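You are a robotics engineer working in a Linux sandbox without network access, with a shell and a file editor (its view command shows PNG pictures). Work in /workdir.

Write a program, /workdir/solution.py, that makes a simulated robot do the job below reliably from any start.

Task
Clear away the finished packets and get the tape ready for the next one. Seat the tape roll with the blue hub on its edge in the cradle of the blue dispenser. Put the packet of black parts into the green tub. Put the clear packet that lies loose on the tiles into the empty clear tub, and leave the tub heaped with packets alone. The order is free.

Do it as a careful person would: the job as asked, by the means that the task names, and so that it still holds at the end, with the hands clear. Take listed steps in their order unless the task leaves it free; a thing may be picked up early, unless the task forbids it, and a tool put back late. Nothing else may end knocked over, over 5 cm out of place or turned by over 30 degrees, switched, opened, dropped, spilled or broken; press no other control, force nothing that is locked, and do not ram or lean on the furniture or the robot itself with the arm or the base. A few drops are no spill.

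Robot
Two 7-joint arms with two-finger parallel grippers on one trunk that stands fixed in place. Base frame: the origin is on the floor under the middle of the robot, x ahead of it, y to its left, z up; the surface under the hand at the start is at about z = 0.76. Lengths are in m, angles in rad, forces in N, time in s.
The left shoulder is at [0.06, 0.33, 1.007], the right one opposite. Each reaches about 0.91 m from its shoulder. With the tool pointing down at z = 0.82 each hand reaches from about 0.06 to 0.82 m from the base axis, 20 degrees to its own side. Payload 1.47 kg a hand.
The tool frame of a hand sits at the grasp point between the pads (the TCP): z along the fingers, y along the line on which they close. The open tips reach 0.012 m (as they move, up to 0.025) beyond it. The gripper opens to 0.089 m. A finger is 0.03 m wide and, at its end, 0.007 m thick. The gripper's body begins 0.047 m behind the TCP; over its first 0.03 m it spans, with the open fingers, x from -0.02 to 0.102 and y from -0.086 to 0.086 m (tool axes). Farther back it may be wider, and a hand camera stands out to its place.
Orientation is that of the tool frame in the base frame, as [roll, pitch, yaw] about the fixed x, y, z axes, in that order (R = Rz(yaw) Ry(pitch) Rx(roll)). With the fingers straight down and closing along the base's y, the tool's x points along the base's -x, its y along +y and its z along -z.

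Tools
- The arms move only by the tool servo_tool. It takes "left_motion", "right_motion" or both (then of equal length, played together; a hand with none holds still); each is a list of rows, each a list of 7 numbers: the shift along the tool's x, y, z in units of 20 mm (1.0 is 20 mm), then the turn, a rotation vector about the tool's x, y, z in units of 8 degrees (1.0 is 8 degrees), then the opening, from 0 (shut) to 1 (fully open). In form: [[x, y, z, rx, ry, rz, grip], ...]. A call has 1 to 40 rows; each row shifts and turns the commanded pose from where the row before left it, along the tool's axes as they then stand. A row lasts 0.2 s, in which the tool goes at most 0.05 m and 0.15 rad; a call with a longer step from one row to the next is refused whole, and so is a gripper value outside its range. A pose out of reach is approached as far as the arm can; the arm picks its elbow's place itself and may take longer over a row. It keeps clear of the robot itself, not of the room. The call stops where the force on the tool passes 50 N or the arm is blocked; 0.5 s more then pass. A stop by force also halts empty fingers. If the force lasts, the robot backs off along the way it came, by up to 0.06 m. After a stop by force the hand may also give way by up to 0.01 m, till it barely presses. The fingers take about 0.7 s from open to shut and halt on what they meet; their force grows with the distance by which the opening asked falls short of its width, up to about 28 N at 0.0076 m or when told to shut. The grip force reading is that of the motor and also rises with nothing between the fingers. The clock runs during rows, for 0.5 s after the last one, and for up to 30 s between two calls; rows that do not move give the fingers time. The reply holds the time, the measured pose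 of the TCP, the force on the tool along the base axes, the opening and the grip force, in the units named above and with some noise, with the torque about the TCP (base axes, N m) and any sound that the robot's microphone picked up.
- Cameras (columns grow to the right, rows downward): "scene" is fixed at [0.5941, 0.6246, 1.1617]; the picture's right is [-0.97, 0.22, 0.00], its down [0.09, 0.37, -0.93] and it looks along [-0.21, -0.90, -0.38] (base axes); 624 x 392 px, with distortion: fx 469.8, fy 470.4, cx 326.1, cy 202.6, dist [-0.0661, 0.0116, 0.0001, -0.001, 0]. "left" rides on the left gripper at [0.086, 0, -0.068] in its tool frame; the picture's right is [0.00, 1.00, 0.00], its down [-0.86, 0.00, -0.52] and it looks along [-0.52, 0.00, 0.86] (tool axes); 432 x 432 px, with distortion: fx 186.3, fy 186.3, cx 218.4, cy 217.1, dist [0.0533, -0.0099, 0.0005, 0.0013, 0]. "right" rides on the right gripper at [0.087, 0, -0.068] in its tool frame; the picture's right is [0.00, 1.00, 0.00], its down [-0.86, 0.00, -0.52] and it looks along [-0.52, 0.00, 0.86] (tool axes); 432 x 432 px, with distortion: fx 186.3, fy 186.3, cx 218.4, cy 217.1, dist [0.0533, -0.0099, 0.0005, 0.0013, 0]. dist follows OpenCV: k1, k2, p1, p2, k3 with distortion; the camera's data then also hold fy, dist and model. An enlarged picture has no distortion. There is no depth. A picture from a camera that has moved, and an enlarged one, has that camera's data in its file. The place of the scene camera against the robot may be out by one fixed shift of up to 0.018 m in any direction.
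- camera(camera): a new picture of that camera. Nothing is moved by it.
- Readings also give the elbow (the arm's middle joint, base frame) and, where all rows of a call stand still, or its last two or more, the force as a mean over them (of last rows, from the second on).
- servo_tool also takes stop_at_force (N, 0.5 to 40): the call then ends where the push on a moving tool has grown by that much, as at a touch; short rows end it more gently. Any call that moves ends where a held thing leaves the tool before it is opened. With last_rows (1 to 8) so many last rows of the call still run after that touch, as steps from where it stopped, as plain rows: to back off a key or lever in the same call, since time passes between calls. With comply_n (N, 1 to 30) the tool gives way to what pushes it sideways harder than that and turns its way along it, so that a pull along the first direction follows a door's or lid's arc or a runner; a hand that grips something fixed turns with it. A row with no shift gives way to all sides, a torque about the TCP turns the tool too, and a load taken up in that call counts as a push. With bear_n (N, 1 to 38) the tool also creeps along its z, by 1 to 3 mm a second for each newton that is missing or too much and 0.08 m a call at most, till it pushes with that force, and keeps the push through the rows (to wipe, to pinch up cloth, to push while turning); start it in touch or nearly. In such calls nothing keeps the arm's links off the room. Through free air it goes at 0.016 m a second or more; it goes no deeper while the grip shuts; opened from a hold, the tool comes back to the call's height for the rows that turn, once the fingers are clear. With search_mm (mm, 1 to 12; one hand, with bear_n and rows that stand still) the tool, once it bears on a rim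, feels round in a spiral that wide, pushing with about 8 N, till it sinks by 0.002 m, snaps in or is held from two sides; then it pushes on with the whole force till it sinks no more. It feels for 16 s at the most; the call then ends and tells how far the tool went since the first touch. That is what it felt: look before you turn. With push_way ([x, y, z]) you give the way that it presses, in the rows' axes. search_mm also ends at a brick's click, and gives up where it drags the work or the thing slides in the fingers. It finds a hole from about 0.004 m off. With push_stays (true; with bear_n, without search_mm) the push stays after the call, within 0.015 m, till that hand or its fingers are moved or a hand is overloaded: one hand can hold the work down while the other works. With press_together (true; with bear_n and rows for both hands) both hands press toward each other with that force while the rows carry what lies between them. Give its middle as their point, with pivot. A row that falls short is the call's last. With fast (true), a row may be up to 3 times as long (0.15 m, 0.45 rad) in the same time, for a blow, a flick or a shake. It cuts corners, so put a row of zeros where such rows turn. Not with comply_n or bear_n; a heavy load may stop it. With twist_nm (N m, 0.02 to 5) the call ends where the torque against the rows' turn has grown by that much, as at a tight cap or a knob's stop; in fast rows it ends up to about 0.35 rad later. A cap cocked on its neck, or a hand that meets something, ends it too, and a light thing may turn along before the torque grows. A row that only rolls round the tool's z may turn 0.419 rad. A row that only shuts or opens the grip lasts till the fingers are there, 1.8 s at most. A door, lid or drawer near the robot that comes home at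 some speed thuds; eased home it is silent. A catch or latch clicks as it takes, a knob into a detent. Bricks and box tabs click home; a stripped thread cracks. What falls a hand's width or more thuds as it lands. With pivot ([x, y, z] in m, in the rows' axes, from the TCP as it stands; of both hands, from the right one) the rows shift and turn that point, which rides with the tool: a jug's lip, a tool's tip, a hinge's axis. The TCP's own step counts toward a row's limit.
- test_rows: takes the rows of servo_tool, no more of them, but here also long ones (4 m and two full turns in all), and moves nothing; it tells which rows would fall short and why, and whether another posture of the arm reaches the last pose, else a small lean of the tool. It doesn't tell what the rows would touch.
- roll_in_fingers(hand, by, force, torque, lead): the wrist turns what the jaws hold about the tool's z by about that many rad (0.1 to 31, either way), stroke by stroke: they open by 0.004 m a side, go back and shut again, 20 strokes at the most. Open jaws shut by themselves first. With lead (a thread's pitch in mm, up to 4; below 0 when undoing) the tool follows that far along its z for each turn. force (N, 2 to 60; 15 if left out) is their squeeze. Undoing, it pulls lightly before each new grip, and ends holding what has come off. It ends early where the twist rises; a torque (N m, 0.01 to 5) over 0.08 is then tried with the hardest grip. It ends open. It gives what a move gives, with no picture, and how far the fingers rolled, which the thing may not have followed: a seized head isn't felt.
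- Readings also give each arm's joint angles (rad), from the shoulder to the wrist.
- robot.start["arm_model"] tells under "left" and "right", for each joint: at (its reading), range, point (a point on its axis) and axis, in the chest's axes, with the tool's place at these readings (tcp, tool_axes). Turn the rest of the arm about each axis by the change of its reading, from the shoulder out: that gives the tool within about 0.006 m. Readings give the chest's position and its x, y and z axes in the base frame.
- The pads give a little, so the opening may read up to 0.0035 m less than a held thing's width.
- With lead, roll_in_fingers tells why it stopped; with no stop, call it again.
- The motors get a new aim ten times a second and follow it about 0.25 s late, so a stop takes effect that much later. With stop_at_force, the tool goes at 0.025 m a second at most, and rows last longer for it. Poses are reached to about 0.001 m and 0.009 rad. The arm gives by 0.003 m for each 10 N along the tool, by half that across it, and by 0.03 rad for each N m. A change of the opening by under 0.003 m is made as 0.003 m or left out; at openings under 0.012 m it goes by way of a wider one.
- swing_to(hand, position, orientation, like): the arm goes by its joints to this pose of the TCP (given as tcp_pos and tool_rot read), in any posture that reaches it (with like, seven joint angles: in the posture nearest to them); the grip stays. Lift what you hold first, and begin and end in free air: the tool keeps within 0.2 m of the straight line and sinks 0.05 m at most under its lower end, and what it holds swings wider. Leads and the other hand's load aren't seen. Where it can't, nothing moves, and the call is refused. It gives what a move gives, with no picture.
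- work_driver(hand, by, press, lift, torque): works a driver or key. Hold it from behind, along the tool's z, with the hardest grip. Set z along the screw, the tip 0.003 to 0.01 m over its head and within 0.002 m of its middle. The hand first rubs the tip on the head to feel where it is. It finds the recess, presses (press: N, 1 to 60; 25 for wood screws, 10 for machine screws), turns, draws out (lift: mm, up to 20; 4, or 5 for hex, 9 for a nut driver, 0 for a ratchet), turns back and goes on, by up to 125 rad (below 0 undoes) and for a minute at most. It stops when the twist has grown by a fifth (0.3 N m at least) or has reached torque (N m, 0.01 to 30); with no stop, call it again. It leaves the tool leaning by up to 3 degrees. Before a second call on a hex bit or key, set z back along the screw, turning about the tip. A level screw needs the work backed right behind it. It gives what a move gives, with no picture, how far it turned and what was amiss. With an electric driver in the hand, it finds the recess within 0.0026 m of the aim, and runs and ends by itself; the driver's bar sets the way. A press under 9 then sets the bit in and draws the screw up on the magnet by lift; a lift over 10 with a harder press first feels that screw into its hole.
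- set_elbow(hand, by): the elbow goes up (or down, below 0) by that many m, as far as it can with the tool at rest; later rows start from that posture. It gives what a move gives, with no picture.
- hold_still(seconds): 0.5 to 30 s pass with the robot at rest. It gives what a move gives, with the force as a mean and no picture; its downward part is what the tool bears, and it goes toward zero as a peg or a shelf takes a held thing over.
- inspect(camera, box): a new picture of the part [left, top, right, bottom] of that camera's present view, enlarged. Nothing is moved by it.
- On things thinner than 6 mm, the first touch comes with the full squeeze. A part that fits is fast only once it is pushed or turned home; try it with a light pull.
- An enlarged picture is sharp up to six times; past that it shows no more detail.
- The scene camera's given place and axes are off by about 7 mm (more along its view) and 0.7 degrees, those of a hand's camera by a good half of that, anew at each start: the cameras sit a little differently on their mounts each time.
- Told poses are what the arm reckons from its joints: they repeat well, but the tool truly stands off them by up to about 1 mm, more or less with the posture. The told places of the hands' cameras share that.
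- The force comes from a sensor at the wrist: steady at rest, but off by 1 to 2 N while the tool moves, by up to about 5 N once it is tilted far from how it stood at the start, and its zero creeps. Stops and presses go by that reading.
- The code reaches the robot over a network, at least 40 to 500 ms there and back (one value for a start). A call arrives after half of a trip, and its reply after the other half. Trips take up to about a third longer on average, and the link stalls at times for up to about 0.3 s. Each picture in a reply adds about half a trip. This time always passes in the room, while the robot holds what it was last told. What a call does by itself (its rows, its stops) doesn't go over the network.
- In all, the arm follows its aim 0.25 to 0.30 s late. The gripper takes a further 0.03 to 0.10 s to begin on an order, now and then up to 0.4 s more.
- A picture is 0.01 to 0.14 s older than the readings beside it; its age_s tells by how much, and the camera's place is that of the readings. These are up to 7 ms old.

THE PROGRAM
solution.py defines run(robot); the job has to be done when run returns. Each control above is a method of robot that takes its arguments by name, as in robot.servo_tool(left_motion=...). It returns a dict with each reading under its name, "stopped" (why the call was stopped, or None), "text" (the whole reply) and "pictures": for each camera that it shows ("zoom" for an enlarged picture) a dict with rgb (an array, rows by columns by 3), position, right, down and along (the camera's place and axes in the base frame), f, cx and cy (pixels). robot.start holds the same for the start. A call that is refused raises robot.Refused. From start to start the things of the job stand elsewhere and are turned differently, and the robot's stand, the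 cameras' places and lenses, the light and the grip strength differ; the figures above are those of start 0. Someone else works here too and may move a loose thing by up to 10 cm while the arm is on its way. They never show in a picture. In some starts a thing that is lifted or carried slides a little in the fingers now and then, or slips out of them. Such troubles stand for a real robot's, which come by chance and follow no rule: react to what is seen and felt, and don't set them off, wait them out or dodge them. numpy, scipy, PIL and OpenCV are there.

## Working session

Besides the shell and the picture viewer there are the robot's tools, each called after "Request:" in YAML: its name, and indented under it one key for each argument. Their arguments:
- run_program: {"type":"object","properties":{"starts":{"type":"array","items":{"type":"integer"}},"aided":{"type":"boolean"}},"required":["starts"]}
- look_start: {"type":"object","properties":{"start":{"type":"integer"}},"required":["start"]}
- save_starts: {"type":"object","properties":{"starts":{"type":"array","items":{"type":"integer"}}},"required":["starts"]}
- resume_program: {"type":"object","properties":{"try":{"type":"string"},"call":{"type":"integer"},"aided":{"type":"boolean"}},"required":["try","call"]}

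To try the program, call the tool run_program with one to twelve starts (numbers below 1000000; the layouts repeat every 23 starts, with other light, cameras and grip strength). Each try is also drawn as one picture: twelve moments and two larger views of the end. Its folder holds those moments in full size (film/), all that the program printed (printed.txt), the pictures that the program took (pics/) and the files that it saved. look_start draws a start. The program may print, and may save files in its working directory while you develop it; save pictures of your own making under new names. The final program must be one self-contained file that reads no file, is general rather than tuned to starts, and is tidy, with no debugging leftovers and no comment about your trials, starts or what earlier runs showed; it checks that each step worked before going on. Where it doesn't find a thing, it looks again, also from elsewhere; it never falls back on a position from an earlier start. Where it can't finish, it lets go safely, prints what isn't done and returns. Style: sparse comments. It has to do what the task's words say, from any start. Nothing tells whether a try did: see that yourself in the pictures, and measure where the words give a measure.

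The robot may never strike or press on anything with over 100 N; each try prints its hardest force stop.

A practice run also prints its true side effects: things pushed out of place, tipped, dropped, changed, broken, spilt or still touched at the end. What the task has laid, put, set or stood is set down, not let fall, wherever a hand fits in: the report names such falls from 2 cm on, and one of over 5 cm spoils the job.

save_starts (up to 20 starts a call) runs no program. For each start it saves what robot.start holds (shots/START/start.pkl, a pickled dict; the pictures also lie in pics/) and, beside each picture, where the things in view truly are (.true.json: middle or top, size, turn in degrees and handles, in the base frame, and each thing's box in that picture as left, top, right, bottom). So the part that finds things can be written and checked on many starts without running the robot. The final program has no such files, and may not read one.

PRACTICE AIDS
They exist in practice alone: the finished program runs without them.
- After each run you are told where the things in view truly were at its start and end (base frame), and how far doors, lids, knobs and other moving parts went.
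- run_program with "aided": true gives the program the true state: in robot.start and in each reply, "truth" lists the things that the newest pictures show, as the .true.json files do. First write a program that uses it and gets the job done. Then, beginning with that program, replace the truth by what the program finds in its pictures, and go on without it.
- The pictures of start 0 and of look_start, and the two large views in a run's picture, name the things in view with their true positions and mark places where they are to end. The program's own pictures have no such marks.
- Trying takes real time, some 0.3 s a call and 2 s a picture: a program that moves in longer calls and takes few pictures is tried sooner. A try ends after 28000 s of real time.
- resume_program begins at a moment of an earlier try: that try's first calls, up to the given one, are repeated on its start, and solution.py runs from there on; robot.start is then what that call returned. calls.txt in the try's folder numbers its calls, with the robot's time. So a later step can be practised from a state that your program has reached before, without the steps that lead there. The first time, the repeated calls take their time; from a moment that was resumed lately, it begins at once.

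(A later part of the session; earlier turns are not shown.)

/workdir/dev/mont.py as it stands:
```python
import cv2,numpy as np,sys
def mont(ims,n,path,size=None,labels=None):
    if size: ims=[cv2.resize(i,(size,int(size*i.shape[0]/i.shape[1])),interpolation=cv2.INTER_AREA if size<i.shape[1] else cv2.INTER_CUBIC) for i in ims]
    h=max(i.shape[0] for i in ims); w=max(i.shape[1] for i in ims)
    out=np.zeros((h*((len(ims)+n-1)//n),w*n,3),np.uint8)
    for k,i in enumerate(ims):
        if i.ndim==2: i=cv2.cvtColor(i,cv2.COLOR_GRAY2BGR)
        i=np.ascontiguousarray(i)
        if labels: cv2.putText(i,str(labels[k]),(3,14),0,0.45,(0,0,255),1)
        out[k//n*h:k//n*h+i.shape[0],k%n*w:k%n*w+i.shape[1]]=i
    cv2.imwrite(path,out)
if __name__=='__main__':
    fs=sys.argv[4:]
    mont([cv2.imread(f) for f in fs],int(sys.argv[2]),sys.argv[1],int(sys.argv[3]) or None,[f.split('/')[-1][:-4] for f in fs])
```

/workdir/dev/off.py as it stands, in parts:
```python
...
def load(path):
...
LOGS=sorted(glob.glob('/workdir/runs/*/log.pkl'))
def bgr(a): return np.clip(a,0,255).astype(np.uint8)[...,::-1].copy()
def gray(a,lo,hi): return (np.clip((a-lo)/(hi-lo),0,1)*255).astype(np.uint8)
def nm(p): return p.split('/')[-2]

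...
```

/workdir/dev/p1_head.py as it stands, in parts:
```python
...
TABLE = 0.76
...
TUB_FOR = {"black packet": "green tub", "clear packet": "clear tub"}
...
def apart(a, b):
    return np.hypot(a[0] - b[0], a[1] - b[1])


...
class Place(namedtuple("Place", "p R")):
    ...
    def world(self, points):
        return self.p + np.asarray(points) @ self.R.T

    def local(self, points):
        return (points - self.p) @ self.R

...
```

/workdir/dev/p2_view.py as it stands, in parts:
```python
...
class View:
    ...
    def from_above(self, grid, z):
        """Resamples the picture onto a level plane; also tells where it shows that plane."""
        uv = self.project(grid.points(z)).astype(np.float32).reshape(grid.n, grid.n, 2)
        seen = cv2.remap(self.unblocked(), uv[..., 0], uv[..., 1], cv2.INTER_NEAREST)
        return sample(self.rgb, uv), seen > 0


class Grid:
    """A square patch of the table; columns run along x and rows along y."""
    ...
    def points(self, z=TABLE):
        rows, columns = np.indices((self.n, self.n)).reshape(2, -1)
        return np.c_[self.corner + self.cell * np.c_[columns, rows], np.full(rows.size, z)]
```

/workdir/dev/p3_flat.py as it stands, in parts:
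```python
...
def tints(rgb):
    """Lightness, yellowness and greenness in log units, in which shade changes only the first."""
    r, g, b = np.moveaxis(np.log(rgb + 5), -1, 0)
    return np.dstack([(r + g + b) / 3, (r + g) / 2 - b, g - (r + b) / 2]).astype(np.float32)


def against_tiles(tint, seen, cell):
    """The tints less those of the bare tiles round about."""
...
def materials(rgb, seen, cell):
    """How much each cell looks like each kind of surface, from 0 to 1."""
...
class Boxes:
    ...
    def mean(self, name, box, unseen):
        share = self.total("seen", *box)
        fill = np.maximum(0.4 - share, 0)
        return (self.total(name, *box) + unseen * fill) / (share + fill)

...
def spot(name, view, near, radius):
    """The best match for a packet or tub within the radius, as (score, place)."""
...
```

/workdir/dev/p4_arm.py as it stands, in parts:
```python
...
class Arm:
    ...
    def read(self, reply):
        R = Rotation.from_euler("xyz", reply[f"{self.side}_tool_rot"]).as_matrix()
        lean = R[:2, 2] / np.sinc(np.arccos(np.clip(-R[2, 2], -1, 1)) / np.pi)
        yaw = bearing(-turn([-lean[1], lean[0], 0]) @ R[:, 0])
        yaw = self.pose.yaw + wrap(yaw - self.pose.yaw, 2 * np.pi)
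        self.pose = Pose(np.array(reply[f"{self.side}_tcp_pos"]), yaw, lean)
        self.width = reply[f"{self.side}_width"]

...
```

View /tmp/a.png

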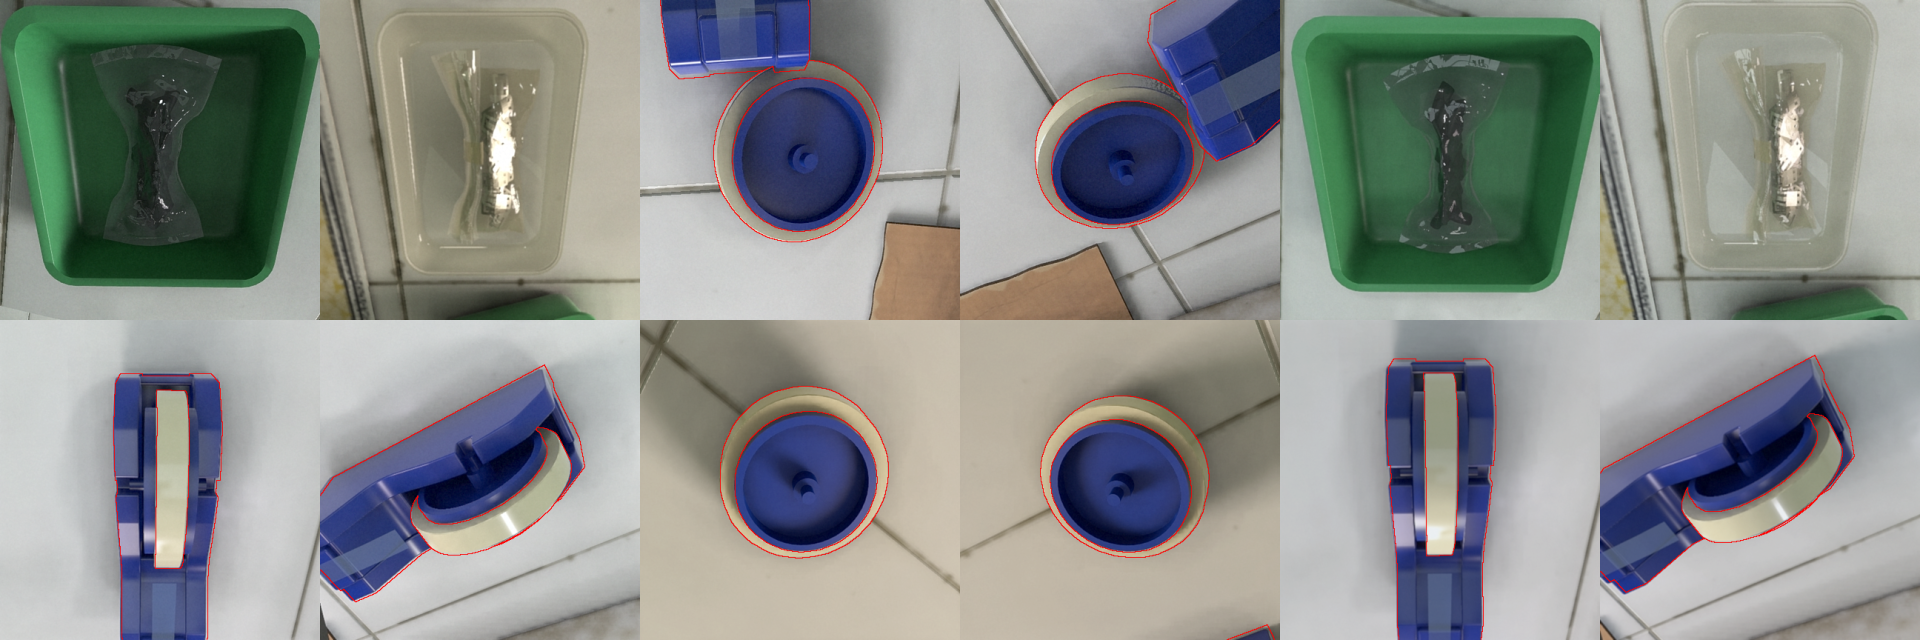

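```bash
cd /workdir/dev && cat > evalfill.py <<'EOF'
exec(open('/workdir/dev/off.py').read())
ims=[]
for p in LOGS:
    V=load(p); [v for v in V if v.side=='right'][0].arm.mount=np.load(p[:-7]+'mount.npy'); line=nm(p)
    for n,t in TUB_FOR.items():
        for v in V:
            if v.tag=='in '+t and not v.zoom or (v.tag in('survey','in survey') and v.side=='left'):
                T=v.T[t]; g=Grid(T.p,0.2,0.002); rgb,seen=v.from_above(g,TABLE+0.01); m=materials(rgb,seen,0.002)
                q=abs(T.local(g.points())).reshape(g.n,g.n,3); ins=(q[...,0]<0.045)&(q[...,1]<0.035)&seen
                tt=against_tiles(tints(rgb),seen,0.002)
                full=apart(v.T[n].p,T.p)<0.03
                if t=='green tub': line+=' | %d %.2f %.2f'%(full,m['black'][ins].mean(),1-m['green'][ins].mean())
                else: line+=' | %d f%.2f s%.2f sd%.3f'%(full,m['film'][ins].mean(),m['steel'][ins].mean(),tt[...,0][ins].std())
                if nm(p) in('010_start0','010_start6') and v.tag!='in survey': ims+=[bgr(rgb)[50:150,50:150],gray(tt[...,2],0,0.6)[50:150,50:150] if t=='green tub' else gray(tt[...,1],0,0.2)[50:150,50:150]]
        line+='\n          '
    print(line.rstrip())
mont(ims,8,'/tmp/a.png',size=200)
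EOF
python3 evalfill.py
```

```text
009_start3 | 0 0.00 0.00 | 1 0.46 0.47 | 1 0.50 0.51
           | 0 f0.02 s0.09 sd0.058 | 1 f0.50 s0.60 sd0.279 | 1 f0.64 s0.74 sd0.149
010_start0 | 0 0.00 0.00 | 1 0.23 0.24 | 1 0.20 0.21
           | 0 f0.00 s0.00 sd0.068 | 1 f0.43 s0.25 sd0.189 | 1 f0.52 s0.42 sd0.183
010_start1 | 0 0.00 0.00 | 1 0.26 0.28 | 1 0.23 0.25
           | 0 f0.00 s0.04 sd0.059 | 1 f0.78 s0.65 sd0.178 | 1 f0.73 s0.60 sd0.169
010_start10 | 0 0.00 0.00 | 1 0.26 0.28 | 1 0.21 0.23
           | 0 f0.05 s0.03 sd0.048 | 1 f0.56 s0.58 sd0.168 | 1 f0.45 s0.52 sd0.126
010_start12 | 0 0.00 0.00 | 1 0.34 0.35 | 1 0.02 0.03
           | 0 f0.00 s0.00 sd0.040 | 1 f0.54 s0.55 sd0.153 | 1 f0.50 s0.45 sd0.129
010_start13 | 0 0.00 0.00 | 1 0.36 0.37 | 1 0.31 0.34
           | 0 f0.00 s0.02 sd0.051 | 1 f0.44 s0.51 sd0.176 | 1 f0.50 s0.47 sd0.140
010_start14 | 0 0.00 0.00 | 1 0.21 0.22 | 1 0.26 0.28
           | 0 f0.00 s0.00 sd0.025 | 0 f0.00 s0.00 sd0.031 | 0 f0.00 s0.00 sd0.040
010_start5 | 0 0.00 0.00 | 1 0.33 0.34 | 1 0.27 0.28
           | 0 f0.03 s0.07 sd0.072 | 1 f0.67 s0.58 sd0.172 | 1 f0.69 s0.70 sd0.180
010_start6 | 0 0.00 0.00 | 1 0.27 0.28 | 1 0.24 0.26
           | 0 f0.00 s0.00 sd0.122 | 1 f0.55 s0.26 sd0.163 | 1 f0.48 s0.40 sd0.196
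010_start7 | 0 0.00 0.00 | 1 0.30 0.31 | 1 0.34 0.35
           | 0 f0.05 s0.04 sd0.066 | 1 f0.57 s0.46 sd0.165 | 1 f0.51 s0.43 sd0.136
010_start8 | 0 0.00 0.00 | 1 0.37 0.39 | 1 0.34 0.37
           | 0 f0.00 s0.00 sd0.040 | 0 f0.00 s0.00 sd0.031 | 0 f0.00 s0.00 sd0.036
```

View /tmp/a.png

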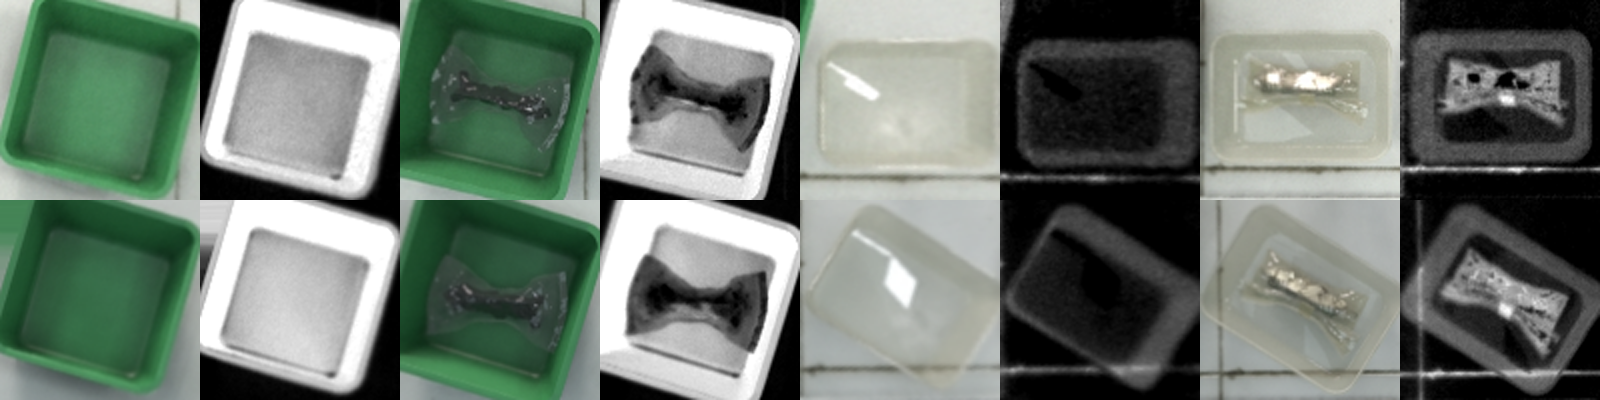

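```bash
cd /workdir/dev && cat > /tmp/t.py <<'EOF'
exec(open('/workdir/dev/off.py').read())
ims=[]
for p in LOGS[:1]+LOGS[7:9]:
    V=load(p)
    for v in V:
        if v.tag=='in green tub' and not v.zoom:
            T=v.T['green tub']; g=Grid(T.p,0.25,0.002); rgb,seen=v.from_above(g,TABLE+0.012); m=materials(rgb,seen,0.002)
            s,pl=spot('black packet',v,T.p,0.14); im=bgr(rgb); c=pl.world([[.055,.03,0],[.055,-.03,0],[-.055,-.03,0],[-.055,.03,0]]); 
            cv2.polylines(im,[((c[:,:2]-g.corner)/g.cell).astype(np.int32)],True,(0,0,255)); ims+=[im,gray(m['black']*seen,0,1)]
mont(ims,6,'/tmp/a.png')
EOF
python3 /tmp/t.py
```

```text
(no output)
```

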